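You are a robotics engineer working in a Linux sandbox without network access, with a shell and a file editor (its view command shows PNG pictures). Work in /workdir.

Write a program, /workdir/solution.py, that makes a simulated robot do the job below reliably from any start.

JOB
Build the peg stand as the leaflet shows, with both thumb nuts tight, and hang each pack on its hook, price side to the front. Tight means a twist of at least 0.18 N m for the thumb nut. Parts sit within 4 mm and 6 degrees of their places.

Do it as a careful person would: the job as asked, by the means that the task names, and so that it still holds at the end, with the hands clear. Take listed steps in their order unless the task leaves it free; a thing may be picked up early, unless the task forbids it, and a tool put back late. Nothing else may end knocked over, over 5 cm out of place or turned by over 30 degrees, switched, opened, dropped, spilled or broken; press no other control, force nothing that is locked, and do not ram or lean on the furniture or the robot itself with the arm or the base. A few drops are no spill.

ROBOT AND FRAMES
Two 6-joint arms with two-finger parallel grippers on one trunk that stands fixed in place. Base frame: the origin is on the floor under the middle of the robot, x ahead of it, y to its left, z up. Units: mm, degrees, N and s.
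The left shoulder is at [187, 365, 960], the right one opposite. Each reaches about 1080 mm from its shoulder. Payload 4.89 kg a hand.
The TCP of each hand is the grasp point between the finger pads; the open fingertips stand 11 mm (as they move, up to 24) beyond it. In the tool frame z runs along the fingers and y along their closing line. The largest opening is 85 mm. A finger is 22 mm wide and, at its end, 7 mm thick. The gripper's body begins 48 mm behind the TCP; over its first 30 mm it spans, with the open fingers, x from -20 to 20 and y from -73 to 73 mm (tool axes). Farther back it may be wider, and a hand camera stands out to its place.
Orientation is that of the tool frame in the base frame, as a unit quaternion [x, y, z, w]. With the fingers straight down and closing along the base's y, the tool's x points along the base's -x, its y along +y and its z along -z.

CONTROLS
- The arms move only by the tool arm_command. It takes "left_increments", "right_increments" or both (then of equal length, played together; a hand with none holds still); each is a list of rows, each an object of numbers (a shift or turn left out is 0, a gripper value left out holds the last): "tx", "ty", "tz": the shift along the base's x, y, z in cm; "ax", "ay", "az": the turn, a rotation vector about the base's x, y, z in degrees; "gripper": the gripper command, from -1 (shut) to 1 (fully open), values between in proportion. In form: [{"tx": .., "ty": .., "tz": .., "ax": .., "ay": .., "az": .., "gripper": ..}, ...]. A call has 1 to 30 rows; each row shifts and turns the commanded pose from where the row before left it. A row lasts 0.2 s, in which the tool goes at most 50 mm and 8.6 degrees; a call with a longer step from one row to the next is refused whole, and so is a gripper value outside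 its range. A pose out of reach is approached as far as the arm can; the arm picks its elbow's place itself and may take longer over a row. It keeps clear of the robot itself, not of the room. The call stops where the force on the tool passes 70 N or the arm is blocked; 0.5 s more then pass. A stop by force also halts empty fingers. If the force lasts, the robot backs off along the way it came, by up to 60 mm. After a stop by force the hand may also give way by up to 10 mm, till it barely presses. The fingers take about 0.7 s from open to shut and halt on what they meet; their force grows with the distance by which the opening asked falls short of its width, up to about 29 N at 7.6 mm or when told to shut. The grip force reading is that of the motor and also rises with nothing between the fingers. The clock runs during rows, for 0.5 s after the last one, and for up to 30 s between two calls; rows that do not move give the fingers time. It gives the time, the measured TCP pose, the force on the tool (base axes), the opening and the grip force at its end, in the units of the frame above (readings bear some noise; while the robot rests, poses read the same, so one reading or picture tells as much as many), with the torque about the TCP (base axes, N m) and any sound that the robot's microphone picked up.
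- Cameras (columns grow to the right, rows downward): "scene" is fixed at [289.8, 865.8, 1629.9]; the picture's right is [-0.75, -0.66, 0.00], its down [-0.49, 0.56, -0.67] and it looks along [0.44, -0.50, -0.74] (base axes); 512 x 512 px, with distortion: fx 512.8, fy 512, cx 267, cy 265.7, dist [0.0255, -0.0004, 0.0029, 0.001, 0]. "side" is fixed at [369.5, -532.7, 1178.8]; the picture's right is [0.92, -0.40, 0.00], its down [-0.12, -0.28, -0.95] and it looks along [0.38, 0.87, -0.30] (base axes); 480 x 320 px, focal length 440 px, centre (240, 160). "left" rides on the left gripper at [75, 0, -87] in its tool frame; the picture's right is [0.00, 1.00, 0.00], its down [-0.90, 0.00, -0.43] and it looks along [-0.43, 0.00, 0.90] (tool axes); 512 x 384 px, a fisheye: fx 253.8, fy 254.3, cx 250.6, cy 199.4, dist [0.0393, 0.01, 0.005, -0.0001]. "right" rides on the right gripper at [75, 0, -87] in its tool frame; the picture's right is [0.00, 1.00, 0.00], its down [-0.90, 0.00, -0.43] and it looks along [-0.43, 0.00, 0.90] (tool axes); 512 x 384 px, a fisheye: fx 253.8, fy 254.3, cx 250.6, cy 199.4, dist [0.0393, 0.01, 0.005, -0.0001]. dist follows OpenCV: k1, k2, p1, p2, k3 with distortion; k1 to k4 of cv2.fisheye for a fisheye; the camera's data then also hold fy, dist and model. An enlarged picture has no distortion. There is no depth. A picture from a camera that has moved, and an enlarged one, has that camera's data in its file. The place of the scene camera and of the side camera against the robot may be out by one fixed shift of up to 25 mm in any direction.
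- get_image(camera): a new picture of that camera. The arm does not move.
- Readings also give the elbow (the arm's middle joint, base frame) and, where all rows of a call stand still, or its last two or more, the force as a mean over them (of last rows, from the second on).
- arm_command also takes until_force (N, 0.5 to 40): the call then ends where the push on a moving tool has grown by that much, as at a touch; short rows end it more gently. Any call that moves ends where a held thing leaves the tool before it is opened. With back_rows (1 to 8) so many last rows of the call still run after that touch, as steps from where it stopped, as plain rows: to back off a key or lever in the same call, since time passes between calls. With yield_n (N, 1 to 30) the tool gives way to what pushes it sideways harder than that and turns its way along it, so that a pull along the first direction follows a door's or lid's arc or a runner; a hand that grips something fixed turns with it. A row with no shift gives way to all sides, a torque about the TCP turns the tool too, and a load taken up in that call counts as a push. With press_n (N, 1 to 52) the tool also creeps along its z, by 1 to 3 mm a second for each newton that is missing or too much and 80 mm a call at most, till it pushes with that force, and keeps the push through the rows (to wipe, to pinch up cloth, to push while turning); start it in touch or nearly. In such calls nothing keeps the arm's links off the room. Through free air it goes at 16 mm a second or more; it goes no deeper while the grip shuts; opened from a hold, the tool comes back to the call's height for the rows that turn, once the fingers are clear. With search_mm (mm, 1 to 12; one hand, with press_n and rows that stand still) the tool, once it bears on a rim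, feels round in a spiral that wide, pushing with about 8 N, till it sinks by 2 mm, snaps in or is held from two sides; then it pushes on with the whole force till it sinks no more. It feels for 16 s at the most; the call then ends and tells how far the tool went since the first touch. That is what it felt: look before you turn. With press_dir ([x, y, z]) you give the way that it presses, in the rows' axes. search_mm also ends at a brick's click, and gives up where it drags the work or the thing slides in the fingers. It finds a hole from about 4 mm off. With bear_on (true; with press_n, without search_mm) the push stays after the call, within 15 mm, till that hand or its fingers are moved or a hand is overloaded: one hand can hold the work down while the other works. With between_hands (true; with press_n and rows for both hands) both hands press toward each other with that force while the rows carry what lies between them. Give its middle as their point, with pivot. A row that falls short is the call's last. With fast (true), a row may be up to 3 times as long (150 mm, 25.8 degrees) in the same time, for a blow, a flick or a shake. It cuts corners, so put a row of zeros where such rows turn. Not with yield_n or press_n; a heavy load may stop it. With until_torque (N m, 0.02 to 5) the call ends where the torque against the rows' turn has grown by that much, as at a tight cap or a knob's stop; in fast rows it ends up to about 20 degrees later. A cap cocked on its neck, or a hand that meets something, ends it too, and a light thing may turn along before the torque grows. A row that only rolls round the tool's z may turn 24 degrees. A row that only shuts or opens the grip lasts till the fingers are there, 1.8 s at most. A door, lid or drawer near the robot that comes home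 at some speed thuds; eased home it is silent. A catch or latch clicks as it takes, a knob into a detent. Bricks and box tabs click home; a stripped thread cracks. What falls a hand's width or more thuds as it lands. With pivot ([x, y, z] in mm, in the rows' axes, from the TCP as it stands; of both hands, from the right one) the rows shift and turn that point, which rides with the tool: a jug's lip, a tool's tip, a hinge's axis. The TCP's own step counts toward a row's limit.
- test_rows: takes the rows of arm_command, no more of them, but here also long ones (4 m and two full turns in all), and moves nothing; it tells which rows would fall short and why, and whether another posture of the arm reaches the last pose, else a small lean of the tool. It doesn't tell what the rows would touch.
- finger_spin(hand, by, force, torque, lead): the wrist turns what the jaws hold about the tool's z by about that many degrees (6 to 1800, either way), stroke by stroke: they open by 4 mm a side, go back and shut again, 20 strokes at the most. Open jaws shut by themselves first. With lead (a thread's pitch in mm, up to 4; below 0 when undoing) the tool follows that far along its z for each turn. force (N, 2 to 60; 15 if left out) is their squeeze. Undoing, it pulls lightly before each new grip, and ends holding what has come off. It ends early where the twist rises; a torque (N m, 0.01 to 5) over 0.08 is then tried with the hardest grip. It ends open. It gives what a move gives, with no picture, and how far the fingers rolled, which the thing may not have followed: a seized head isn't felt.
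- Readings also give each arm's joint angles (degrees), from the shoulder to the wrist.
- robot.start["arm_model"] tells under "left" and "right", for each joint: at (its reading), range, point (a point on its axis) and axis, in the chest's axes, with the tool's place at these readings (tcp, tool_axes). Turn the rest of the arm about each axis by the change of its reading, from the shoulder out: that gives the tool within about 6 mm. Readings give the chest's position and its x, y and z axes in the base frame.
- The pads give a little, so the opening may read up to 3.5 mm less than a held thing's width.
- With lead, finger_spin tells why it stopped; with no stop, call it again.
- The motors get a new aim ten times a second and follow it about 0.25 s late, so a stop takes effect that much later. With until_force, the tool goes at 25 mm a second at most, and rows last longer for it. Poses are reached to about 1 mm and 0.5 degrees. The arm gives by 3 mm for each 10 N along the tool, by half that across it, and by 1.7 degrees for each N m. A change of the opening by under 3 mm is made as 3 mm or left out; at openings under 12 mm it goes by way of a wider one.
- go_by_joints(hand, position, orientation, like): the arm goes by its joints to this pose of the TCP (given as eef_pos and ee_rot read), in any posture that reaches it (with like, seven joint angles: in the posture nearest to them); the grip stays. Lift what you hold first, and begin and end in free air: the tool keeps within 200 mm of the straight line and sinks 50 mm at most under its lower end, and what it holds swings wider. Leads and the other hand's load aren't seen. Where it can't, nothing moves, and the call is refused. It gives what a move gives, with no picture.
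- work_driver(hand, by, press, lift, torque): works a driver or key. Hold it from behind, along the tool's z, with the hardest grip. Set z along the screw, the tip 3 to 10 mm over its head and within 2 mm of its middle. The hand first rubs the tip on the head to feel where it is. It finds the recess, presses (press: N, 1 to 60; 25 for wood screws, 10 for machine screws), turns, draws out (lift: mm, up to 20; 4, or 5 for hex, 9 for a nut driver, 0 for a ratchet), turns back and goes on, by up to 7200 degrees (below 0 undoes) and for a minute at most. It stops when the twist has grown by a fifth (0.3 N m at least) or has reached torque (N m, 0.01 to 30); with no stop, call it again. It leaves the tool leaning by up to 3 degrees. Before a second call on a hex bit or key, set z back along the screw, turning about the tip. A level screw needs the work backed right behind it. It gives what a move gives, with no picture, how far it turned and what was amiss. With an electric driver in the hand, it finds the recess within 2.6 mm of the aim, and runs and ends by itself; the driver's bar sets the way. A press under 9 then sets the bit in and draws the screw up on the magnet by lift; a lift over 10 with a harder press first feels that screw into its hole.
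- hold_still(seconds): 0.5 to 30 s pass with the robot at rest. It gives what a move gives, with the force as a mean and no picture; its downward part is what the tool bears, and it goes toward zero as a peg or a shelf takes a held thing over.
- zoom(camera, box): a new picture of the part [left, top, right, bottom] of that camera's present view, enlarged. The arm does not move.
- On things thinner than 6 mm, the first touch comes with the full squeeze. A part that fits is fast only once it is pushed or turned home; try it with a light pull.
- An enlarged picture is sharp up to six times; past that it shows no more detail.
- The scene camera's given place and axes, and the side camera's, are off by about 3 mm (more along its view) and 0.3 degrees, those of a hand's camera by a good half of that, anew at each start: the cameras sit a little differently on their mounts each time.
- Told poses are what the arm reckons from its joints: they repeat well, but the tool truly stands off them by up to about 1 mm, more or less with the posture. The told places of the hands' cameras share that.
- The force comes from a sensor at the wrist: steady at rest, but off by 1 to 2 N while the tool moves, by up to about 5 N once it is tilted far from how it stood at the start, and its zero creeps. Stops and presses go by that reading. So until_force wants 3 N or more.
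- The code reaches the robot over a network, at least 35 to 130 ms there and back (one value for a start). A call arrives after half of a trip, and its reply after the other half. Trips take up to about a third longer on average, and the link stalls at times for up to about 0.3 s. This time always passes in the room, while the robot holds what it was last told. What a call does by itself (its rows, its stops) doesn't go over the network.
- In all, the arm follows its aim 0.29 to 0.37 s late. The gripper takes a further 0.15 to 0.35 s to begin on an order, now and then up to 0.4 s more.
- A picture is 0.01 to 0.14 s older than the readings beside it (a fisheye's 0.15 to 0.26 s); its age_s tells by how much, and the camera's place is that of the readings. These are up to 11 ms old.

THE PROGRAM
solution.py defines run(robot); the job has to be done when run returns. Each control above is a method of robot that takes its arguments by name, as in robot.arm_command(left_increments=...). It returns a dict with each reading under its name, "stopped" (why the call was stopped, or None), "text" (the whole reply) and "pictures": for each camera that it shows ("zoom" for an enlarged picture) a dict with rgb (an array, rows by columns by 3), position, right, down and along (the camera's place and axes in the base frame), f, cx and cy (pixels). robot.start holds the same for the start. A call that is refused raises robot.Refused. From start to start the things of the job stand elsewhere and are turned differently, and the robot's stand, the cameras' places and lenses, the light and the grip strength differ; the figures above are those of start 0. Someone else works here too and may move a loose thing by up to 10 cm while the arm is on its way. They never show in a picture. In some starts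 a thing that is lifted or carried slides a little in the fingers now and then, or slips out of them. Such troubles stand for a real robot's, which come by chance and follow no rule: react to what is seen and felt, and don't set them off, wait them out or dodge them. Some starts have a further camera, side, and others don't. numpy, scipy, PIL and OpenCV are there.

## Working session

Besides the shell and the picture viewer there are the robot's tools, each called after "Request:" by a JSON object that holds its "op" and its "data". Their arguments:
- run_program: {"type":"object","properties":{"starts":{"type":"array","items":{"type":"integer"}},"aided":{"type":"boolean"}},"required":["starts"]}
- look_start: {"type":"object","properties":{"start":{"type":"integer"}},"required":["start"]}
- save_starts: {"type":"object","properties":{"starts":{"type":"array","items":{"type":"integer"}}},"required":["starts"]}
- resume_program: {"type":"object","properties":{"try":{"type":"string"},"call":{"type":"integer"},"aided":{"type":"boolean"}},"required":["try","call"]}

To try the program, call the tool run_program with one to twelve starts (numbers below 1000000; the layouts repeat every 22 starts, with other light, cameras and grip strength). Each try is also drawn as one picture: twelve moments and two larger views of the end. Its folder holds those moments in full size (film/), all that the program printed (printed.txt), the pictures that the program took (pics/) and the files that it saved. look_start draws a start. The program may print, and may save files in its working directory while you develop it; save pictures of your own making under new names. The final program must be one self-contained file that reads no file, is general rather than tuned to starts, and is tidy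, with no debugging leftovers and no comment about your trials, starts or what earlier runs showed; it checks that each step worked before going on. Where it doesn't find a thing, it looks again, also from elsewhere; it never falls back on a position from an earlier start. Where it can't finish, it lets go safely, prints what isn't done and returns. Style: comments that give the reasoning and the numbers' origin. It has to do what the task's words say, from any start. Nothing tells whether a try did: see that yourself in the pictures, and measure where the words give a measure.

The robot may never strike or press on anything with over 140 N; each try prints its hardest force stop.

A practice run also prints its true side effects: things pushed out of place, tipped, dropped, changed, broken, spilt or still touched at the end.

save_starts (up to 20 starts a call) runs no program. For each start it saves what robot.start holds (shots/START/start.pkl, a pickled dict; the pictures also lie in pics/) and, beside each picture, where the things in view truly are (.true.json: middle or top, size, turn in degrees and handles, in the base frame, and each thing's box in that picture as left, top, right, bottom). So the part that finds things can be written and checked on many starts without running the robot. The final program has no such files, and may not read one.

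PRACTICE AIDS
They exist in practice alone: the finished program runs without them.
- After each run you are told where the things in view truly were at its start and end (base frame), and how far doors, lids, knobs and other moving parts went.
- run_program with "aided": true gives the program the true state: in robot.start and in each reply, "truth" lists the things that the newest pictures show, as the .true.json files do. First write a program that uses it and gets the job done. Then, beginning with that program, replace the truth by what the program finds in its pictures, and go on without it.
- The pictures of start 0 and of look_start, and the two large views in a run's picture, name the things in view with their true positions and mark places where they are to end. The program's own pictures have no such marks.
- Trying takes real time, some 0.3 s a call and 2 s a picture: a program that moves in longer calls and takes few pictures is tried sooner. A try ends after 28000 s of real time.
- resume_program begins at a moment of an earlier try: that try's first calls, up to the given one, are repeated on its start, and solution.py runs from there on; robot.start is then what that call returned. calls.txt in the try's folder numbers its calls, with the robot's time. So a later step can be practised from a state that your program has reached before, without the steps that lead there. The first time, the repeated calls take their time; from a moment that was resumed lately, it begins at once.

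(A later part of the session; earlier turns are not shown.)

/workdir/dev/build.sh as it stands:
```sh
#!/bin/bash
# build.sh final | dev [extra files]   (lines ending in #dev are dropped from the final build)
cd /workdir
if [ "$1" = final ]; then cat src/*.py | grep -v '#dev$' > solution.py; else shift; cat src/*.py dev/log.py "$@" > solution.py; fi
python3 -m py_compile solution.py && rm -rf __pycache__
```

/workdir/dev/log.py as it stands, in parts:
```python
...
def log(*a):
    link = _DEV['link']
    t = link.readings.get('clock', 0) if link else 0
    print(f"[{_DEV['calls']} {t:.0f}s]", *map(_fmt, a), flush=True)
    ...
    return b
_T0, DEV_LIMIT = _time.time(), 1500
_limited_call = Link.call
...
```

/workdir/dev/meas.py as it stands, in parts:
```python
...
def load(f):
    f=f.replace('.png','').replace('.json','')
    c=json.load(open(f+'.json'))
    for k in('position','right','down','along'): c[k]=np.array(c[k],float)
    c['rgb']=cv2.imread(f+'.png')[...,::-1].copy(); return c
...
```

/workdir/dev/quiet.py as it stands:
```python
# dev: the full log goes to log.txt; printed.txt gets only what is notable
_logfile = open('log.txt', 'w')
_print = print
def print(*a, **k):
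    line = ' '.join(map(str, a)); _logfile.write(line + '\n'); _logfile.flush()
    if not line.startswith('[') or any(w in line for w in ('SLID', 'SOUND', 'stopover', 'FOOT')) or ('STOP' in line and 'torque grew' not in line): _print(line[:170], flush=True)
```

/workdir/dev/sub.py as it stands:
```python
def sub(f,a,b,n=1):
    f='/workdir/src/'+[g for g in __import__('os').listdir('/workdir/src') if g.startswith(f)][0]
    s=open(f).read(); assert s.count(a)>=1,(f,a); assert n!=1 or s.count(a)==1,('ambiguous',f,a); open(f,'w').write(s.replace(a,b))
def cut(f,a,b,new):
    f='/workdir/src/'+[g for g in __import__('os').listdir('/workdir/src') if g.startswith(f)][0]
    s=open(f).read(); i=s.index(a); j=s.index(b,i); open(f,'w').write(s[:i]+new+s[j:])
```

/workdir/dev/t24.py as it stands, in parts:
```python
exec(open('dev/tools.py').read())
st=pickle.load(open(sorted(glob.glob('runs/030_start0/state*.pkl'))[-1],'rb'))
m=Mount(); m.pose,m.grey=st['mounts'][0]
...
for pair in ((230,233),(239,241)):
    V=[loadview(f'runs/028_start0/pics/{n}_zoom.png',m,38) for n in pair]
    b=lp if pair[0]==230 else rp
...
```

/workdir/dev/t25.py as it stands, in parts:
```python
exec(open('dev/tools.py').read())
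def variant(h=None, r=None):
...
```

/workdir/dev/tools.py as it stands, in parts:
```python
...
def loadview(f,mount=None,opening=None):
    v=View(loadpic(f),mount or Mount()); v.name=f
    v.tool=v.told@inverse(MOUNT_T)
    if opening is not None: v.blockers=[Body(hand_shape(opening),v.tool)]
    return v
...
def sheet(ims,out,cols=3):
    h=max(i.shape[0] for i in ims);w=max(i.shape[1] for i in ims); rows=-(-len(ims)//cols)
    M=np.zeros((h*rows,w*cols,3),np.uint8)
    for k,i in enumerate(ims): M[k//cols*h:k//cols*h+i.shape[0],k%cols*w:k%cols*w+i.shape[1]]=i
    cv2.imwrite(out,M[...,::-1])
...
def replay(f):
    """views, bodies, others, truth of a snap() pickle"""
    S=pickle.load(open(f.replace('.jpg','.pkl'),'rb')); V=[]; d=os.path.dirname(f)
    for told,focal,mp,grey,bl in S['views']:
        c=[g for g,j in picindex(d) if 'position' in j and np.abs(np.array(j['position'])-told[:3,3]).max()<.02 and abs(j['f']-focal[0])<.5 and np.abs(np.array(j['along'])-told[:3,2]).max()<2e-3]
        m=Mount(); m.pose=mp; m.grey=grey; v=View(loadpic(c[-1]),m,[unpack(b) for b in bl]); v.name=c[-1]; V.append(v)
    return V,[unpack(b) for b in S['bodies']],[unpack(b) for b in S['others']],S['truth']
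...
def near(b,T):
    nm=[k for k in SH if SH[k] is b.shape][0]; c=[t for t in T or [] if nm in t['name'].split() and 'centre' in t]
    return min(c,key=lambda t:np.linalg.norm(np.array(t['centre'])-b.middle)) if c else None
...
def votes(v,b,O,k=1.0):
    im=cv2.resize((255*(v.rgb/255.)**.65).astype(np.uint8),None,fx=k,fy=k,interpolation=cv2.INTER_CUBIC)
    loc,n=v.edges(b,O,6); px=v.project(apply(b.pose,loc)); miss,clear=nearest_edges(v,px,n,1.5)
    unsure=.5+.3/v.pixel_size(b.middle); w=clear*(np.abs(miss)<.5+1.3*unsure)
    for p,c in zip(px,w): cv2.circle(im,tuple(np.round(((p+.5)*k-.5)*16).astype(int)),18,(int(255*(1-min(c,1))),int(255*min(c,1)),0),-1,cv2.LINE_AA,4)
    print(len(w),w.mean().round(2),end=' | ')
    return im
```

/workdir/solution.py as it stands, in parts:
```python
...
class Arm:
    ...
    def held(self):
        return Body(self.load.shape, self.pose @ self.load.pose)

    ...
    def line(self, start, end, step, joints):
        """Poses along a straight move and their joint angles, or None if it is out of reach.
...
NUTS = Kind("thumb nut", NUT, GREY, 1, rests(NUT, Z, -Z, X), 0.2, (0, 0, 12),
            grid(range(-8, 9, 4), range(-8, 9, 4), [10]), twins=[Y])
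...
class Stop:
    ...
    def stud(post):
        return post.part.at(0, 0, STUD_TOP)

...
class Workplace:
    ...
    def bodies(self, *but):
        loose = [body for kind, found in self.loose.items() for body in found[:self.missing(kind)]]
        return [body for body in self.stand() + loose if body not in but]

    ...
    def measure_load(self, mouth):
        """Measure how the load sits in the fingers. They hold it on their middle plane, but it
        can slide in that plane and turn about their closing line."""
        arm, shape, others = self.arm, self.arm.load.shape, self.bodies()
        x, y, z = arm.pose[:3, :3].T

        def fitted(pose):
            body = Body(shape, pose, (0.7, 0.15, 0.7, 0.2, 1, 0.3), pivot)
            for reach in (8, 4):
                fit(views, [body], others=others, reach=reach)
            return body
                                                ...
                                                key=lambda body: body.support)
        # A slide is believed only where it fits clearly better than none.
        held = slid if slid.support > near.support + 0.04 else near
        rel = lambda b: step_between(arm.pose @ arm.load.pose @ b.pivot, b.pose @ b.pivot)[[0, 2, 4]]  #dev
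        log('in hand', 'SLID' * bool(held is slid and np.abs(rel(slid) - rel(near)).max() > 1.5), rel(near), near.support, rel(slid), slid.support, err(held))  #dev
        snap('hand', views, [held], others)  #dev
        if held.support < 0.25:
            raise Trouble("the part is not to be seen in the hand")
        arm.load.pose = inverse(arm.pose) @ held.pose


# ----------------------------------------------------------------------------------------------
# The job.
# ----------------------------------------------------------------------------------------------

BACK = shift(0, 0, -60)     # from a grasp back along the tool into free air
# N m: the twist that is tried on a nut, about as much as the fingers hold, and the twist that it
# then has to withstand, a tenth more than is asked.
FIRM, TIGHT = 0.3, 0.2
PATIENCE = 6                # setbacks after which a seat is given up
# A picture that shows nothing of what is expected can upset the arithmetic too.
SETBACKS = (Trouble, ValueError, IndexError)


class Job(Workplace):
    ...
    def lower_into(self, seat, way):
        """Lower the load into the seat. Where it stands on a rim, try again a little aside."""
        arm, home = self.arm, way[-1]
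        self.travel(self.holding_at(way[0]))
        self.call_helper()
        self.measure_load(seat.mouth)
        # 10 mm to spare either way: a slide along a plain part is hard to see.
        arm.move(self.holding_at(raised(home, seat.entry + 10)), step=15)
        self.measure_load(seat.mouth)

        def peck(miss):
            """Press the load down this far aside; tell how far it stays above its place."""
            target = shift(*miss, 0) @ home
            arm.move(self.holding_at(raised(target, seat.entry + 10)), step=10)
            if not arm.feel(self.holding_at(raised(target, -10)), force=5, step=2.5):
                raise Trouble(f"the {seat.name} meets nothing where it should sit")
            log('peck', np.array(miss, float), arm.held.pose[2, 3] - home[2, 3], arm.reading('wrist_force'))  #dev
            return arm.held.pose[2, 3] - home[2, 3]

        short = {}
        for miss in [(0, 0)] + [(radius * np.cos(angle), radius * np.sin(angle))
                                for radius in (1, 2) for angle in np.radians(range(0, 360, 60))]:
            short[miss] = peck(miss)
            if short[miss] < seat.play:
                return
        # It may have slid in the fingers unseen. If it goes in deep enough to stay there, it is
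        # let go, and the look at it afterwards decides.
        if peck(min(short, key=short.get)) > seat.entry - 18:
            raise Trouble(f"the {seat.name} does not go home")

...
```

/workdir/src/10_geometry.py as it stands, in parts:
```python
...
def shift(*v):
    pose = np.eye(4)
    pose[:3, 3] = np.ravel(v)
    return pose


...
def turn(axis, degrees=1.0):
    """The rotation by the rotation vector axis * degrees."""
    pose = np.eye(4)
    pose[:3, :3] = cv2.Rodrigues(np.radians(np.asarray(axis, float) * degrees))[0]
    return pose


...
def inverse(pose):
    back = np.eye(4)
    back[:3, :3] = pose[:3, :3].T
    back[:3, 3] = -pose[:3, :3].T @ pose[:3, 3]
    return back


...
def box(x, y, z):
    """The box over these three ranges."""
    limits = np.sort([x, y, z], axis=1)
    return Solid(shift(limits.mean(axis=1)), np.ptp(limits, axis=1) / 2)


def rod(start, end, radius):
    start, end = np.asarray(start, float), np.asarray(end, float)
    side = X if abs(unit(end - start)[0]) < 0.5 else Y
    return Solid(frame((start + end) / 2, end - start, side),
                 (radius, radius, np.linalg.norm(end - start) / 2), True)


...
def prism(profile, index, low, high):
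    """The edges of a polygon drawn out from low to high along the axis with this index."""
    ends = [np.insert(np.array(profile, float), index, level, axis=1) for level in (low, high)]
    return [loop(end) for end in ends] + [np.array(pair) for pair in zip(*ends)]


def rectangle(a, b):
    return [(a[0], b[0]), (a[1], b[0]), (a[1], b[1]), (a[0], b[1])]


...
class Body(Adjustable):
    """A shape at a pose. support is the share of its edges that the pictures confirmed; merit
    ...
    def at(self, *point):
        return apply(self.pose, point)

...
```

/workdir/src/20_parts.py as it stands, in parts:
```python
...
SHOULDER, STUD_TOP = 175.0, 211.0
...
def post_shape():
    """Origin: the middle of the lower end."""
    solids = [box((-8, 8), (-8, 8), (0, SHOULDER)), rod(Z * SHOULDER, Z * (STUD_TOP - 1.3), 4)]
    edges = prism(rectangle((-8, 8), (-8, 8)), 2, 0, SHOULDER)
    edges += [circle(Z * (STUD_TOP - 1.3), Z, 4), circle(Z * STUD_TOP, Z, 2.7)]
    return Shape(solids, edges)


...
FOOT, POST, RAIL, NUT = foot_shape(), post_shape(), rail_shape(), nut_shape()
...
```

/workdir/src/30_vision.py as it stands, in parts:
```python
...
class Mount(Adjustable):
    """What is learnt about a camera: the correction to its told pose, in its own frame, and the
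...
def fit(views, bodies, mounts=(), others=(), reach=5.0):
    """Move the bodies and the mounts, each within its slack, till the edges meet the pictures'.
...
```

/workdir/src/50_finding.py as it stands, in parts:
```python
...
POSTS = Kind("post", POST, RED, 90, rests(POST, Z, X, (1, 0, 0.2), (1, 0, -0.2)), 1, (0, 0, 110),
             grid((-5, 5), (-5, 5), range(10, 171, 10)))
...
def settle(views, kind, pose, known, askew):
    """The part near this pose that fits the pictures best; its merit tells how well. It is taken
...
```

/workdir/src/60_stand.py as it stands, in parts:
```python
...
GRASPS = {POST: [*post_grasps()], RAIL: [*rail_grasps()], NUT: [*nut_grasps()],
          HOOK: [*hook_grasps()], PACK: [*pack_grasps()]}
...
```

```bash
cd /workdir && python3 - <<'E'
exec(open('dev/sub.py').read())
sub('20','''    """Origin: the middle of the lower end."""
    solids = [box((-8, 8), (-8, 8), (0, SHOULDER)), rod(Z * SHOULDER, Z * (STUD_TOP - 1.3), 4)]
    edges = prism(rectangle((-8, 8), (-8, 8)), 2, 0, SHOULDER)
''','''    """Origin: the middle of the lower end. It is 16 mm square, but its round corners make it look
    narrower."""
    outline = (-7.6, 7.6), (-7.6, 7.6)
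    solids = [box(*outline, (0, SHOULDER)), rod(Z * SHOULDER, Z * (STUD_TOP - 1.3), 4)]
    edges = prism(rectangle(*outline), 2, 0, SHOULDER)
''')
E
grep -h -B1 -A12 "check right post" runs/025_start{3,7}/log.txt runs/026_start4/log.txt 2>/dev/null | grep "right post\|peck" | cut -c1-130
cat > dev/t26.py <<'E'
exec(open('dev/tools.py').read())
def refit(V,post,O):
    b=Body(POST,post.pose,(.5,.5,.5,1,1,1),shift(0,0,0))
    for reach in (12,6): fit(V,[b],others=O,reach=reach)
    return b
st=pickle.load(open(sorted(glob.glob('runs/030_start0/state*.pkl'))[-1],'rb'))
ms=[]
for k in (0,1):
    m=Mount(); m.pose,m.grey=st['mounts'][k]; ms.append(m)
foot=Body(FOOT,st['foot']); rail=Body(RAIL,shift(861.5,369.2,930.5)@turn(Z,.7))
V=[loadview(f'runs/028_start0/pics/{n}_zoom.png',ms[0],38) for n in (239,241)]
rp=settle(V,POSTS,shift(860,240,755),[foot,rail],False); print('review',rp.at(0,0,STUD_TOP),rp.support)
ims=[]
for a,b in ((261,262),(264,265),(302,303),(386,387)):
    own=loadview(f'runs/028_start0/pics/{b}_zoom.png',ms[0],30); h=loadview(f'runs/028_start0/pics/{a}_zoom.png',ms[1]); h.blockers=own.blockers
    nut=Body(NUT,own.tool@inverse(GRASPS[NUT][0].pose))
    p=refit([h,own],rp,[foot,rail,nut]); print(a,p.at(0,0,STUD_TOP),p.support)
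    ims+=[votes(v,p,[foot,rail,nut]) for v in (h,own)]
sheet(ims[:6],'v/a.png',3)
print()
for f in sorted(glob.glob('runs/0[23]*/o*_hand.pkl')):
    S=pickle.load(open(f,'rb'))
    if S['bodies'][0][0]!='nut': continue
    V,B,O,T=replay(f); posts=[o for o in O if o.shape is POST]; post=min(posts,key=lambda p:np.linalg.norm(p.middle-B[0].middle))
    p=refit(V,post,[o for o in O if o is not post]+B); t=near(p,T); r=[t['centre'] for t in T or [] if 'rail' in t['name']]
    print(f[5:22],post.at(0,0,STUD_TOP),p.at(0,0,STUD_TOP),round(p.support,2),t and t['centre'],t and t['tilt'],r)
E
python3 dev/t26.py
```

```text
[106 214s] check right post True [-0.2 -0.   0.1  0.1  0.1 -0.6] [859.5 239.1 860.1] m0.63 s0.70 t0/0 err[-0.5 -0.9  0.8]
[126 255s] peck [0. 0.] 0.69 [-0.1 -0.2 -0.7]
[201 444s] check right post True [-0.4  0.1  1.4 -0.   1.  -0.6] [860.9 239.4 861.4] m0.56 s0.70 t1/1 err[-0.1 -0.6  1.1]
[225 489s] peck [0. 0.] 0.31 [-0.3  0.1  0.5]
[106 215s] check right post True [-0.6  0.1  0.4  0.   0.1 -0.2] [859.4 241.1 861.2] m0.69 s0.77 t0/0 err[-0.6  1.1  1.8]
[126 254s] peck [0. 0.] 1.04 [ 0.2 -0.5 -1.4]
[201 444s] check right post True [-1.1 -0.1  1.3 -0.   1.  -0.7] [860.7 240.9 862.1] m0.62 s0.76 t1/1 err[-1.3  0.9  1.8]
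[225 489s] peck [0. 0.] 1.69 [-0.6  0.4  0.7]
[274 626s] check right post True [-0.3 -0.2 -0.1  0.  -0.1 -2.8] [859.4 240.6 860.7] m0.60 s0.77 t0/0 err[-0.6  0.6  1.4]
[151 350s] check right post True [ -1.7  -0.1   0.4   0.5   0.1 178.2] [859.1 239.7 860.1] m0.55 s0.61 t0/0 err[-0.9 -0.3  0.7]
[177 401s] check right post True [ -1.4  -0.1   0.4   0.4   0.1 178.8] [859.3 239.7 860. ] m0.57 s0.63 t0/0 err[-0.7 -0.3  0.7]
[350 888s] check right post False [ -0.7  -0.4   3.5   1.4   0.3 179.1] [861.1 239.6 863.1] m0.49 s0.60 t1/1 err[ 0.1 -0.4  2.8]
[372 942s] check right post True [ -1.5  -0.3   1.    0.5   0.1 178.9] [859.3 239.6 860.6] m0.49 s0.61 t0/0 err[-0.7 -0.4  1.2]
[458 1176s] check right post True [ -0.3   0.1  -0.2  -0.2  -0.  177.4] [859.6 239.7 859.5] m0.47 s0.62 t0/0 err[-0.4 -0.3  0.1]
review [863.26 239.59 966.62] 0.7570824359305259
261 [861.11 239.73 966.52] 0.6929046663085611
59 0.63 | 120 0.74 | 264 [860.78 239.58 966.59] 0.7245684313635841
95 0.69 | 100 0.77 | 302 [859.66 239.61 966.58] 0.6828582753622122
62 0.57 | 121 0.76 | 386 [859.88 239.96 966.41] 0.6764330299537097
59 0.56 | 120 0.75 | 
020_start1/o0146_ [859.65 499.51 966.6 ] [859.7  500.01 967.65] 0.76 [860.0, 500.0, 860.0] 0 [[860.0, 370.0, 942.0]]
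020_start1/o0149_ [859.65 499.51 966.6 ] [858.86 499.84 967.11] 0.79 [860.0, 500.0, 860.0] 0 [[860.0, 370.0, 942.0]]
020_start1/o0229_ [859.41 239.64 968.06] [859.25 239.59 968.16] 0.81 [860.0, 240.0, 860.0] 0 [[860.0, 370.0, 942.0]]
020_start1/o0232_ [859.41 239.64 968.06] [858.87 239.36 968.05] 0.83 [860.0, 240.0, 860.0] 0 [[860.0, 370.0, 942.0]]
020_start22/o0167 [859.37 499.65 965.47] [857.95 499.4  966.5 ] 0.76 [860.0, 500.0, 860.0] 0 [[860.0, 369.0, 942.0]]
020_start22/o0170 [859.37 499.65 965.47] [858.37 499.57 965.79] 0.78 [860.0, 500.0, 860.0] 0 [[860.0, 369.0, 942.0]]
020_start22/o0352 [858.58 239.38 966.57] [858.7  239.31 966.96] 0.76 [859.0, 240.0, 860.0] 0 [[860.0, 369.0, 942.0]]
020_start22/o0355 [858.58 239.38 966.57] [858.77 239.14 966.58] 0.75 [859.0, 240.0, 860.0] 0 [[860.0, 369.0, 942.0]]
020_start3/o0179_ [860.   499.32 966.7 ] [859.17 499.28 967.03] 0.71 [860.0, 500.0, 860.0] 0 [[860.0, 371.0, 942.0]]
020_start3/o0182_ [860.   499.32 966.7 ] [858.93 499.09 966.75] 0.74 [860.0, 500.0, 860.0] 0 [[860.0, 371.0, 942.0]]
020_start3/o0247_ [859.51 499.33 966.87] [858.82 499.4  967.09] 0.72 [860.0, 500.0, 860.0] 0 [[860.0, 371.0, 942.0]]
020_start3/o0250_ [859.51 499.33 966.87] [858.14 499.07 967.  ] 0.76 [860.0, 500.0, 860.0] 0 [[860.0, 371.0, 942.0]]
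020_start3/o0405_ [859.31 239.06 966.64] [859.24 238.9  966.66] 0.74 [860.0, 240.0, 860.0] 0 [[860.0, 369.0, 942.0]]
020_start3/o0408_ [859.31 239.06 966.64] [858.62 238.55 966.49] 0.73 [860.0, 240.0, 860.0] 0 [[860.0, 369.0, 942.0]]
020_start5/o0143_ [859.88 499.26 966.17] [859.87 499.46 966.85] 0.71 [860.0, 500.0, 860.0] 0 [[860.0, 370.0, 942.0]]
020_start5/o0146_ [859.88 499.26 966.17] [858.82 498.95 966.41] 0.72 [860.0, 500.0, 860.0] 0 [[860.0, 370.0, 942.0]]
020_start5/o0229_ [860.42 239.1  966.67] [860.13 239.31 966.89] 0.74 [860.0, 240.0, 860.0] 0 [[860.0, 370.0, 942.0]]
020_start5/o0232_ [860.42 239.1  966.67] [859.44 239.06 966.77] 0.7 [860.0, 240.0, 860.0] 0 [[860.0, 370.0, 942.0]]
020_start6/o0143_ [859.22 499.34 966.4 ] [858.85 499.8  967.07] 0.74 [860.0, 500.0, 860.0] 0 [[859.0, 370.0, 942.0]]
020_start6/o0146_ [859.22 499.34 966.4 ] [858.07 499.59 966.61] 0.77 [860.0, 500.0, 860.0] 0 [[859.0, 370.0, 942.0]]
020_start6/o0226_ [859.59 239.61 966.84] [859.03 239.88 967.05] 0.8 [860.0, 240.0, 860.0] 0 [[860.0, 370.0, 942.0]]
020_start6/o0229_ [859.59 239.61 966.84] [858.97 239.72 966.83] 0.78 [860.0, 240.0, 860.0] 0 [[860.0, 370.0, 942.0]]
025_start2/o0149_ [860.25 499.57 965.7 ] [859.41 499.36 966.75] 0.73 [860.0, 500.0, 860.0] 0 [[860.0, 369.0, 942.0]]
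025_start2/o0152_ [860.25 499.57 965.7 ] [859.63 499.33 966.34] 0.76 [860.0, 500.0, 860.0] 0 [[860.0, 369.0, 942.0]]
025_start2/o0221_ [863.35 239.82 966.75] [861.69 239.37 966.99] 0.69 [861.0, 240.0, 861.0] 1 [[861.0, 370.0, 943.0]]
025_start2/o0224_ [863.35 239.82 966.75] [861.98 239.37 966.92] 0.66 [861.0, 240.0, 861.0] 1 [[861.0, 370.0, 943.0]]
025_start3/o0148_ [859.91 499.22 966.11] [860.16 499.46 966.73] 0.71 [860.0, 500.0, 860.0] 0 [[861.0, 370.0, 942.0]]
025_start3/o0151_ [859.91 499.22 966.11] [860.04 499.29 966.81] 0.76 [860.0, 500.0, 860.0] 0 [[861.0, 370.0, 942.0]]
025_start3/o0220_ [862.71 239.49 967.56] [861.93 238.96 967.09] 0.69 [861.0, 240.0, 861.0] 1 [[862.0, 370.0, 943.0]]
025_start3/o0223_ [862.71 239.49 967.56] [862.83 239.21 966.86] 0.73 [861.0, 240.0, 861.0] 1 [[862.0, 370.0, 943.0]]
025_start7/o0148_ [858.9  500.72 967.33] [858.56 500.75 967.97] 0.76 [860.0, 500.0, 860.0] 0 [[860.0, 369.0, 942.0]]
025_start7/o0151_ [858.9  500.72 967.33] [858.69 500.95 967.93] 0.8 [860.0, 500.0, 860.0] 0 [[860.0, 369.0, 942.0]]
025_start7/o0220_ [862.59 240.99 968.23] [863.18 241.26 968.16] 0.73 [862.0, 240.0, 861.0] 1 [[862.0, 370.0, 943.0]]
025_start7/o0223_ [862.59 240.99 968.23] [862.5  240.96 968.46] 0.76 [862.0, 240.0, 861.0] 1 [[862.0, 370.0, 943.0]]
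026_start4/o0293_ [860.14 499.77 966.94] [860.5  499.35 967.  ] 0.54 [860.0, 500.0, 860.0] 0 [[860.0, 371.0, 942.0]]
026_start4/o0296_ [860.14 499.77 966.94] [869.37 521.51 965.68] 0.3 [860.0, 500.0, 860.0] 0 [[860.0, 371.0, 942.0]]
026_start4/o0409_ [859.95 239.75 966.72] [859.9  239.76 966.57] 0.75 [860.0, 240.0, 860.0] 0 [[860.0, 370.0, 942.0]]
026_start4/o0412_ [859.95 239.75 966.72] [859.86 239.73 966.61] 0.79 [860.0, 240.0, 860.0] 0 [[860.0, 370.0, 942.0]]
026_start8/o0259_ [859.45 499.69 966.53] [858.92 499.86 966.99] 0.73 [860.0, 500.0, 860.0] 0 [[860.0, 371.0, 942.0]]
026_start8/o0262_ [859.45 499.69 966.53] [859.05 499.91 966.95] 0.78 [860.0, 500.0, 860.0] 0 [[860.0, 371.0, 942.0]]
026_start8/o0335_ [861.21 240.02 967.01] [860.02 239.86 967.24] 0.76 [860.0, 240.0, 861.0] 0 [[861.0, 370.0, 942.0]]
026_start8/o0338_ [861.21 240.02 967.01] [859.51 239.63 967.37] 0.77 [860.0, 240.0, 861.0] 0 [[861.0, 370.0, 942.0]]
027_start9/o0270_ [859.87 499.95 964.88] [859.45 500.47 966.09] 0.74 [860.0, 500.0, 860.0] 0 [[861.0, 370.0, 942.0]]
027_start9/o0273_ [859.87 499.95 964.88] [859.24 500.14 965.81] 0.78 [860.0, 500.0, 860.0] 0 [[861.0, 370.0, 942.0]]
027_start9/o0386_ [862.7  240.2  965.66] [860.57 239.88 966.23] 0.71 [860.0, 240.0, 860.0] 0 [[861.0, 370.0, 942.0]]
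027_start9/o0389_ [862.7  240.2  965.66] [861.   239.98 965.98] 0.74 [860.0, 240.0, 860.0] 0 [[861.0, 370.0, 942.0]]
```

View /workdir/v/a.png

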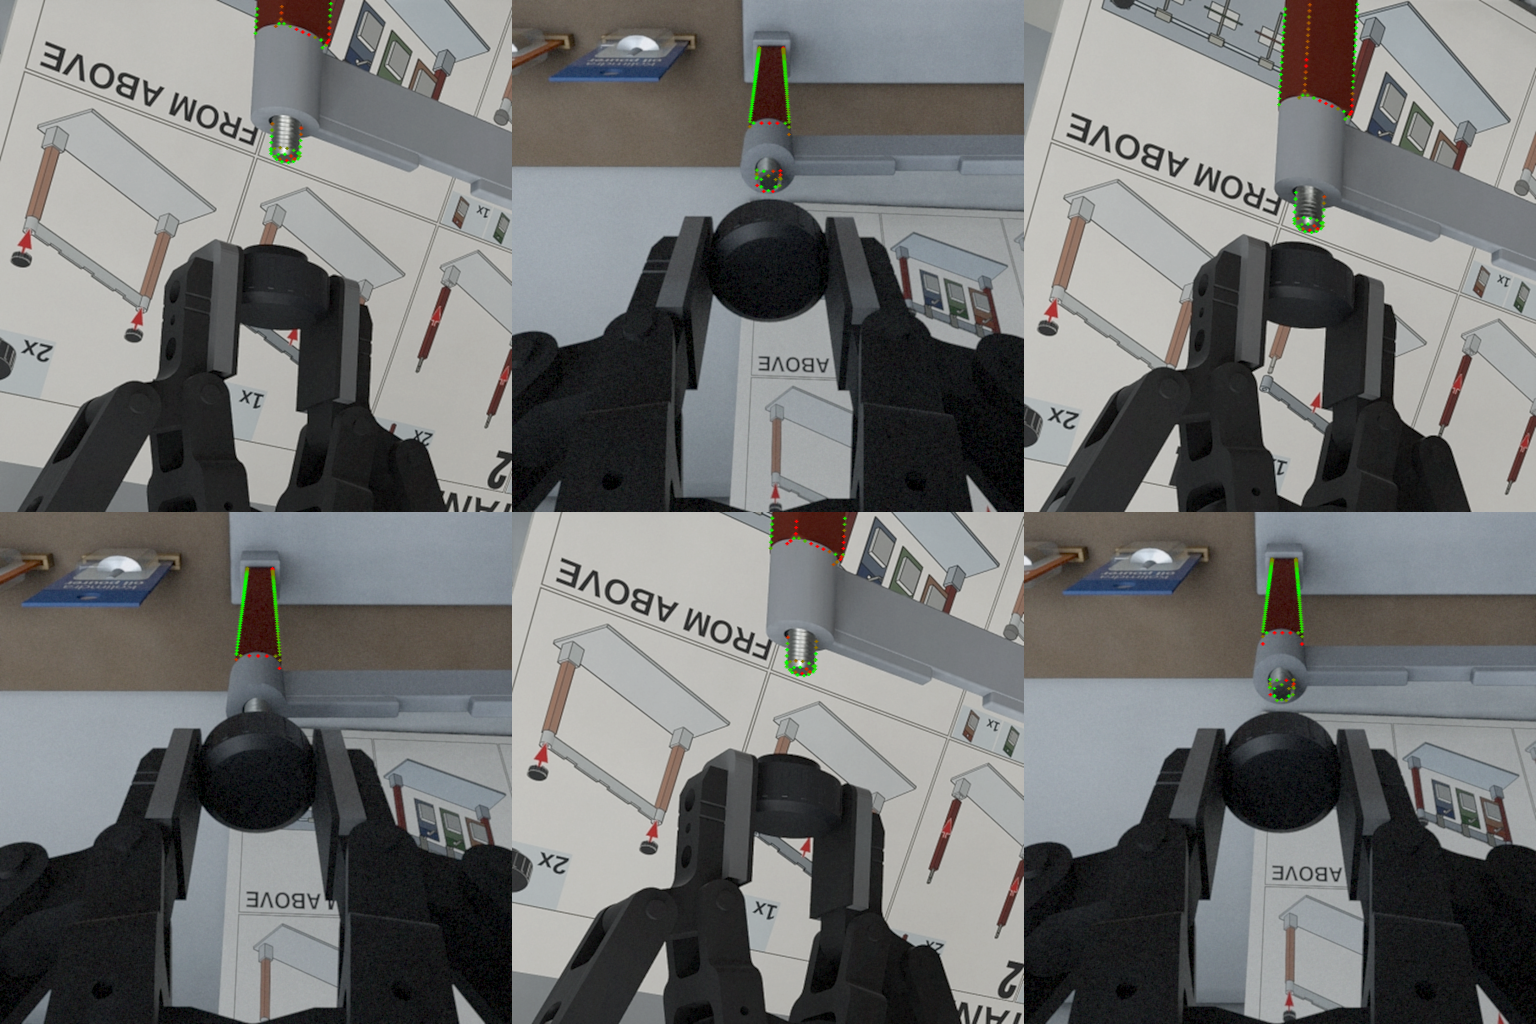

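```bash
cd /workdir && python3 - <<'E'
exec(open('dev/sub.py').read())
sub('70','''        arm.load.pose = inverse(arm.pose) @ held.pose
''','''        arm.load.pose = inverse(arm.pose) @ held.pose
        return views

    def follow_stud(self, post, views):
        """Tightening one nut leans the other post by up to 3 mm, and it then creeps back. Measure
        it anew in these pictures, and give the shift of its stud."""
        now = Body(POST, post.pose, (0.5, 0.5, 0.5, 1, 1, 1), np.eye(4))
        for reach in (12, 6):
            fit(views, [now], others=[self.arm.held, *self.bodies(post)], reach=reach)
        moved = now.at(0, 0, STUD_TOP) - post.at(0, 0, STUD_TOP)
        log('stud', moved, now.support)  #dev
        if now.support < 0.5:
            return np.eye(4)
        post.pose = now.pose
        return shift(*moved[:2], 0)
''')
sub('70','''        """Measure how the load sits in the fingers. They hold it on their middle plane, but it
        can slide in that plane and turn about their closing line."""''','''        """Measure how the load sits in the fingers, and give the pictures. The fingers hold it on
        their middle plane, but it can slide in that plane and turn about their closing line."""''')
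sub('80','''        self.measure_load(seat.mouth)
        # 10 mm to spare''','''        views = self.measure_load(seat.mouth)
        if seat.kind is NUTS:
            home = self.follow_stud(seat.base[0].part, views) @ home
        # 10 mm to spare''')
sub('80','''        for miss in [(0, 0)] + [(radius * np.cos(angle), radius * np.sin(angle))
                                for radius in (1, 2) for angle in np.radians(range(0, 360, 60))]:
''','''        for miss in [(0, 0)] + [(radius * np.cos(angle), radius * np.sin(angle))
                                for radius in (1, 2, 3.5) for angle in np.arange(6) * np.pi / 3]:
''')
E
sed -i 's/DEV_LIMIT = _time.time(), 1500/DEV_LIMIT = _time.time(), 2400/' dev/log.py
dev/build.sh dev dev/quiet.py
```

```text
(no output)
```

Request:
{"op": "run_program", "data": {"starts": [44,45,49,50,54,55], "aided": true}}

```text
start 44: the program ran to its end; ended at 1107 s after 486 calls; force stops 0; side effects: none; picture: runs/032_start44/film.png
truly, at the start (base frame, mm): stand post middle [710.0, 700.0, 854.0], turned -90.0 degrees; stand post middle [710.0, 610.0, 854.0], turned -90.0 degrees; notched rail middle [704.0, 438.0, 761.0], turned 93.0 degrees; display hook middle [861.0, 745.0, 781.0], turned -90.0 degrees; tea infuser pack middle [855.0, 68.0, 805.0], turned -90.0 degrees; display hook middle [861.0, 670.0, 781.0], turned -90.0 degrees; bottle stopper pack middle [855.0, -19.0, 805.0], turned -90.0 degrees; display hook middle [861.0, 595.0, 781.0], turned -90.0 degrees; oil pourer pack middle [855.0, 155.0, 805.0], turned -90.0 degrees; thumb nut middle [715.0, 130.0, 758.0], turned -90.0 degrees; thumb nut middle [715.0, 45.0, 758.0], turned -90.0 degrees; tea towel middle [773.0, -147.0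, 780.0], its own corners [[745.0, -114.0, 745.0], [868.0, -192.0, 745.0], [837.0, -108.0, 745.0], [672.0, -121.0, 745.0]], 17% lying open; blue towel tub middle [790.0, -165.0, 767.0], turned -90.0 degrees
truly, at the end (base frame, mm): stand post middle [860.0, 240.0, 860.0], turned -92.0 degrees; stand post middle [860.0, 500.0, 860.0], turned -92.0 degrees; notched rail middle [860.0, 370.0, 942.0], turned 90.0 degrees; display hook middle [826.0, 294.0, 943.0], turned -90.0 degrees; tea infuser pack middle [826.0, 444.0, 886.0], turned -90.0 degrees; display hook middle [826.0, 369.0, 943.0], turned -90.0 degrees; bottle stopper pack middle [827.0, 369.0, 886.0], turned -91.0 degrees; display hook middle [826.0, 445.0, 943.0], turned -90.0 degrees; oil pourer pack middle [827.0, 294.0, 886.0], turned -90.0 degrees; thumb nut middle [860.0, 500.0, 964.0], turned -121.0 degrees; thumb nut middle [860.0, 240.0, 964.0], turned -101.0 degrees
[191 412s] STOP the twist at the wrist rose to the torque asked for
[192 426s] STOP the twist at the wrist rose to the torque asked for
right thumb nut: the thumb nut is no longer where it was
[300 692s] STOP the twist at the wrist rose to the torque asked for
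[301 706s] STOP the twist at the wrist rose to the torque asked for
The stand is built and the packs are hung.

start 45: the program ran to its end; ended at 1256 s after 511 calls; force stops 0; side effects: none; picture: runs/032_start45/film.png
truly, at the start (base frame, mm): stand post middle [710.0, 700.0, 854.0], turned -90.0 degrees; stand post middle [710.0, 610.0, 854.0], turned -90.0 degrees; notched rail middle [697.0, 372.0, 761.0], turned 81.0 degrees; display hook middle [861.0, 745.0, 781.0], turned -90.0 degrees; tea infuser pack middle [858.0, 68.0, 805.0], turned -90.0 degrees; display hook middle [861.0, 670.0, 781.0], turned -90.0 degrees; bottle stopper pack middle [899.0, -22.0, 760.0], turned -90.0 degrees; display hook middle [861.0, 595.0, 781.0], turned -90.0 degrees; oil pourer pack middle [897.0, 162.0, 763.0], turned 91.0 degrees; thumb nut middle [707.0, 150.0, 758.0], turned 17.0 degrees; thumb nut middle [715.0, 45.0, 758.0], turned -90.0 degrees; tea towel middle [773.0, -147.0, 780.0], its own corners [[745.0, -114.0, 745.0], [868.0, -192.0, 745.0], [837.0, -108.0, 745.0], [672.0, -121.0, 745.0]], 17% lying open; blue towel tub middle [790.0, -165.0, 767.0], turned -90.0 degrees
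truly, at the end (base frame, mm): stand post middle [860.0, 240.0, 860.0], turned -92.0 degrees; stand post middle [860.0, 500.0, 860.0], turned -92.0 degrees; notched rail middle [860.0, 370.0, 942.0], turned 90.0 degrees; display hook middle [827.0, 294.0, 943.0], turned -90.0 degrees; tea infuser pack middle [826.0, 446.0, 886.0], turned -89.0 degrees; display hook middle [827.0, 370.0, 943.0], turned -90.0 degrees; bottle stopper pack middle [827.0, 370.0, 886.0], turned -90.0 degrees; display hook middle [826.0, 446.0, 943.0], turned -90.0 degrees; oil pourer pack middle [827.0, 294.0, 886.0], turned -90.0 degrees; thumb nut middle [860.0, 500.0, 964.0], turned -13.0 degrees; thumb nut middle [860.0, 240.0, 964.0], turned -116.0 degrees
[195 415s] STOP the twist at the wrist rose to the torque asked for
[196 428s] STOP the twist at the wrist rose to the torque asked for
[271 603s] STOP the twist at the wrist rose to the torque asked for
[272 617s] STOP the twist at the wrist rose to the torque asked for
[400 888s] plan stopover 78 84.44 102.50 [740.9 330.  760.1]r[ 0. 90. -0.] 
[444 1038s] plan stopover 29 83.31 147.50 [740.9 330.  760.1]r[127.3  -0.  127.2] 
[458 1102s] plan stopover 25 102.43 45.00 [826.7 294.3 929.8]r[  0.    0.  179.9] 
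The stand is built and the packs are hung.

start 49: the program ran to its end; ended at 1004 s after 454 calls; force stops 0; side effects: none; picture: runs/032_start49/film.png
truly, at the start (base frame, mm): stand post middle [710.0, 700.0, 854.0], turned -90.0 degrees; stand post middle [710.0, 610.0, 854.0], turned -90.0 degrees; notched rail middle [685.0, 370.0, 761.0], turned -90.0 degrees; display hook middle [861.0, 745.0, 781.0], turned -90.0 degrees; tea infuser pack middle [855.0, 68.0, 805.0], turned -90.0 degrees; display hook middle [861.0, 670.0, 781.0], turned -90.0 degrees; bottle stopper pack middle [855.0, -19.0, 805.0], turned -90.0 degrees; display hook middle [861.0, 595.0, 781.0], turned -90.0 degrees; oil pourer pack middle [855.0, 155.0, 805.0], turned -90.0 degrees; thumb nut middle [715.0, 130.0, 758.0], turned -90.0 degrees; thumb nut middle [724.0, 32.0, 758.0], turned 164.0 degrees; tea towel middle [773.0, -147.0, 780.0], its own corners [[745.0, -114.0, 745.0], [868.0, -192.0, 745.0], [837.0, -108.0, 745.0], [672.0, -121.0, 745.0]], 17% lying open; blue towel tub middle [790.0, -165.0, 767.0], turned -90.0 degrees
truly, at the end (base frame, mm): stand post middle [860.0, 240.0, 860.0], turned -92.0 degrees; stand post middle [860.0, 500.0, 860.0], turned -92.0 degrees; notched rail middle [860.0, 370.0, 942.0], turned 90.0 degrees; display hook middle [826.0, 294.0, 943.0], turned -90.0 degrees; tea infuser pack middle [826.0, 445.0, 886.0], turned -90.0 degrees; display hook middle [826.0, 370.0, 943.0], turned -90.0 degrees; bottle stopper pack middle [825.0, 370.0, 886.0], turned -90.0 degrees; display hook middle [826.0, 445.0, 943.0], turned -90.0 degrees; oil pourer pack middle [826.0, 295.0, 886.0], turned -90.0 degrees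; thumb nut middle [860.0, 500.0, 964.0], turned -110.0 degrees; thumb nut middle [860.0, 240.0, 964.0], turned 144.0 degrees
[192 415s] STOP the twist at the wrist rose to the torque asked for
[193 429s] STOP the twist at the wrist rose to the torque asked for
[268 605s] STOP the twist at the wrist rose to the torque asked for
[269 619s] STOP the twist at the wrist rose to the torque asked for
The stand is built and the packs are hung.

start 50: the program ran to its end; ended at 1213 s after 501 calls; force stops 0; side effects: none; picture: runs/032_start50/film.png
truly, at the start (base frame, mm): stand post middle [710.0, 700.0, 854.0], turned -90.0 degrees; stand post middle [710.0, 610.0, 854.0], turned -90.0 degrees; notched rail middle [665.0, 365.0, 761.0], turned -97.0 degrees; display hook middle [861.0, 745.0, 781.0], turned -90.0 degrees; tea infuser pack middle [935.0, 71.0, 760.0], turned -91.0 degrees; display hook middle [861.0, 670.0, 781.0], turned -90.0 degrees; bottle stopper pack middle [852.0, -19.0, 805.0], turned -90.0 degrees; display hook middle [861.0, 595.0, 781.0], turned -90.0 degrees; oil pourer pack middle [858.0, 155.0, 805.0], turned -90.0 degrees; thumb nut middle [699.0, 124.0, 758.0], turned 48.0 degrees; thumb nut middle [707.0, 31.0, 758.0], turned 174.0 degrees; tea towel middle [773.0, -147.0, 780.0], its own corners [[745.0, -114.0, 745.0], [868.0, -192.0, 745.0], [837.0, -108.0, 745.0], [672.0, -121.0, 745.0]], 17% lying open; blue towel tub middle [790.0, -165.0, 767.0], turned -90.0 degrees; brown work board middle [795.0, 370.0, 764.0], turned -90.0 degrees
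truly, at the end (base frame, mm): stand post middle [860.0, 240.0, 860.0], turned -92.0 degrees; stand post middle [860.0, 500.0, 860.0], turned -91.0 degrees; notched rail middle [860.0, 370.0, 942.0], turned 90.0 degrees; display hook middle [826.0, 295.0, 943.0], turned -90.0 degrees; tea infuser pack middle [827.0, 445.0, 886.0], turned -90.0 degrees; display hook middle [826.0, 370.0, 943.0], turned -90.0 degrees; bottle stopper pack middle [826.0, 370.0, 886.0], turned -90.0 degrees; display hook middle [826.0, 445.0, 943.0], turned -90.0 degrees; oil pourer pack middle [826.0, 294.0, 886.0], turned -90.0 degrees; thumb nut middle [860.0, 500.0, 964.0], turned 25.0 degrees; thumb nut middle [860.0, 240.0, 964.0], turned 153.0 degrees
rail: the rail is no longer where it was
[225 527s] STOP the twist at the wrist rose to the torque asked for
[226 541s] STOP the twist at the wrist rose to the torque asked for
[301 717s] STOP the twist at the wrist rose to the torque asked for
[302 731s] STOP the twist at the wrist rose to the torque asked for
[400 944s] plan stopover 76 109.99 102.50 [740.6 329.8 759.5]r[ 0. 90.  0.] 
The stand is built and the packs are hung.

start 54: the program crashed; ended at 1708 s after 644 calls; force stops 0; side effects: none; picture: runs/032_start54/film.png
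truly, at the start (base frame, mm): stand post middle [710.0, 700.0, 854.0], turned -90.0 degrees; stand post middle [710.0, 610.0, 854.0], turned -90.0 degrees; notched rail middle [656.0, 519.0, 761.0], turned -99.0 degrees; display hook middle [861.0, 745.0, 781.0], turned -90.0 degrees; tea infuser pack middle [855.0, 68.0, 805.0], turned -90.0 degrees; display hook middle [861.0, 670.0, 781.0], turned -90.0 degrees; bottle stopper pack middle [855.0, -19.0, 805.0], turned -90.0 degrees; display hook middle [861.0, 595.0, 781.0], turned -90.0 degrees; oil pourer pack middle [855.0, 155.0, 805.0], turned -90.0 degrees; thumb nut middle [715.0, 130.0, 758.0], turned -90.0 degrees; thumb nut middle [696.0, 40.0, 758.0], turned -115.0 degrees; tea towel middle [773.0, -147.0, 780.0], its own corners [[745.0, -114.0, 745.0], [868.0, -192.0, 745.0], [837.0, -108.0, 745.0], [672.0, -121.0, 745.0]], 17% lying open; blue towel tub middle [790.0, -165.0, 767.0], turned -90.0 degrees; trolley gate middle [111.0, 907.0, 669.0], turned to -0.0 degrees (shut 0.0, open 55.0)
truly, at the end (base frame, mm): stand post middle [860.0, 240.0, 860.0], turned -92.0 degrees; stand post middle [860.0, 500.0, 860.0], turned -92.0 degrees; notched rail middle [860.0, 370.0, 942.0], turned -90.0 degrees; display hook middle [826.0, 294.0, 943.0], turned -90.0 degrees; tea infuser pack middle [826.0, 444.0, 886.0], turned -90.0 degrees; display hook middle [826.0, 369.0, 943.0], turned -90.0 degrees; bottle stopper pack middle [827.0, 369.0, 886.0], turned -90.0 degrees; display hook middle [826.0, 444.0, 943.0], turned -90.0 degrees; oil pourer pack middle [697.0, 333.0, 760.0], turned -94.0 degrees; thumb nut middle [860.0, 500.0, 964.0], turned -114.0 degrees; thumb nut middle [860.0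, 240.0, 964.0], turned -140.0 degrees; brown work board middle [795.0, 370.0, 764.0], turned -90.0 degrees; stand foot middle [823.0, 370.0, 769.0], turned -90.0 degrees; peg stand leaflet middle [1103.0, 295.0, 873.0], turned -84.0 degrees
truly, parts that move: trolley gate turns from 0 (shut) to 55 (open) degrees: -0 at the start, -0 to -0 on the way, -0 at the end
 thing left the tool; the commanded pose is now the measured one
[530 1270s] plan stopover 5 372.28 0 [652.4 329.4 759.5]r[ -0.  -90.7  -0. ] ROUGH
[535 1309s] STOP stopped in row 1 (left hand): the held thing left the tool; the commanded pose is now the measured one
blue pack: the fingers did not close on the blue pack
[564 1381s] plan stopover 9 375.66 0 [652.4 329.4 759.7]r[ -0.3 -90.5   0.3] ROUGH
[582 1476s] plan stopover 11 361.92 0 [652.4 329.4 759.9]r[  0.6 -90.5  -0.7] ROUGH
[596 1536s] plan stopover 6 375.26 0 [652.4 329.4 759.7]r[ -0.2 -90.5   0.1] ROUGH
[601 1576s] STOP stopped in row 1 (left hand): the held thing left the tool; the commanded pose is now the measured one
blue pack: the fingers did not close on the blue pack
[630 1649s] plan stopover 21 165.75 0 [652.4 329.4 759.7]r[  0.2 -90.5  -0.3] ROUGH
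[644 1708s] plan stopover 21 161.61 0 [652.4 329.4 759.6]r[ -0.2 -90.6   0.2] ROUGH
Traceback (most recent call last):
  File "solution.py", line 2176, in run
    attempt(job.build)
    ~~~~~~~^^^^^^^^^^^
  File "solution.py", line 2164, in attempt
    step()
    ~~~~^^
  File "solution.py", line 2144, in build
    self.fill(seat)
    ~~~~~~~~~^^^^^^
  File "solution.py", line 2082, in fill
    self.take(seat, body, views)
    ~~~~~~~~~^^^^^^^^^^^^^^^^^^^
  File "solution.py", line 1931, in take
    self.travel(body.pose @ grasp.pose @ BACK, grasp.opening)
    ~~~~~~~~~~~^^^^^^^^^^^^^^^^^^^^^^^^^^^^^^^^^^^^^^^^^^^^^^
  File "solution.py", line 1537, in travel
    arm.travel(goal, self.obstacles(arm), opening)
    ~~~~~~~~~~^^^^^^^^^^^^^^^^^^^^^^^^^^^^^^^^^^^^
  File "solution.py", line 980, in travel
    return self.move(*stops(route), opening=opening)
           ~~~~~~~~~^^^^^^^^^^^^^^^^^^^^^^^^^^^^^^^^
  File "solution.py", line 852, in move
    reply = self.send(rows[first:first + 30])
  File "solution.py", line 835, in send
    return self.link.call("arm_command", **{f"{self.side}_increments": rows}, **options)
           ~~~~~~~~~~~~~~^^^^^^^^^^^^^^^^^^^^^^^^^^^^^^^^^^^^^^^^^^^^^^^^^^^^^^^^^^^^^^^
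  File "solution.py", line 2267, in _call_in_time
    if _time.time() - _T0 > DEV_LIMIT: raise RuntimeError('dev time limit')
                                       ^^^^^^^^^^^^^^^^^^^^^^^^^^^^^^^^^^^^
RuntimeError: dev time limit

start 55: the program ran to its end; ended at 1273 s after 521 calls; force stops 0; side effects: none; picture: runs/032_start55/film.png
truly, at the start (base frame, mm): stand post middle [710.0, 700.0, 854.0], turned -90.0 degrees; stand post middle [710.0, 610.0, 854.0], turned -90.0 degrees; notched rail middle [733.0, 354.0, 761.0], turned 92.0 degrees; display hook middle [861.0, 745.0, 781.0], turned -90.0 degrees; tea infuser pack middle [855.0, 68.0, 805.0], turned -90.0 degrees; display hook middle [861.0, 670.0, 781.0], turned -90.0 degrees; bottle stopper pack middle [855.0, -19.0, 805.0], turned -90.0 degrees; display hook middle [861.0, 595.0, 781.0], turned -90.0 degrees; oil pourer pack middle [855.0, 155.0, 805.0], turned -90.0 degrees; thumb nut middle [708.0, 147.0, 758.0], turned 108.0 degrees; thumb nut middle [715.0, 45.0, 758.0], turned -90.0 degrees; tea towel middle [773.0, -147.0, 780.0], its own corners [[745.0, -114.0, 745.0], [868.0, -192.0, 745.0], [837.0, -108.0, 745.0], [672.0, -121.0, 745.0]], 17% lying open; blue towel tub middle [790.0, -165.0, 767.0], turned -90.0 degrees
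truly, at the end (base frame, mm): stand post middle [860.0, 240.0, 860.0], turned -92.0 degrees; stand post middle [860.0, 500.0, 860.0], turned -92.0 degrees; notched rail middle [860.0, 370.0, 942.0], turned -90.0 degrees; display hook middle [827.0, 295.0, 943.0], turned -90.0 degrees; tea infuser pack middle [827.0, 445.0, 886.0], turned -90.0 degrees; display hook middle [826.0, 370.0, 943.0], turned -90.0 degrees; bottle stopper pack middle [826.0, 370.0, 886.0], turned -90.0 degrees; display hook middle [826.0, 445.0, 943.0], turned -90.0 degrees; oil pourer pack middle [826.0, 295.0, 886.0], turned -91.0 degrees; thumb nut middle [860.0, 500.0, 964.0], turned 82.0 degrees; thumb nut middle [860.0, 240.0, 964.0], turned -115.0 degrees
[192 417s] STOP the twist at the wrist rose to the torque asked for
[193 431s] STOP the twist at the wrist rose to the torque asked for
[268 611s] STOP the twist at the wrist rose to the torque asked for
[269 625s] STOP the twist at the wrist rose to the torque asked for
[320 737s] STOP stopped in row 5 (left hand): the held thing left the tool; the commanded pose is now the measured one
[320 737s] SOUND heard: thud
middle hook: a move stopped in row 5 (left hand): the held thing left the tool; the commanded pose is now the measured one
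[348 808s] plan stopover 69 130.46 141.55 [679.  300.2 759.7]r[ -48.7  100.2 -105.3] 
[362 875s] plan stopover 65 118.02 23.95 [697.2 296.5 775.8]r[ -4.5  -4.5 -90. ] 
The stand is built and the packs are hung.
```

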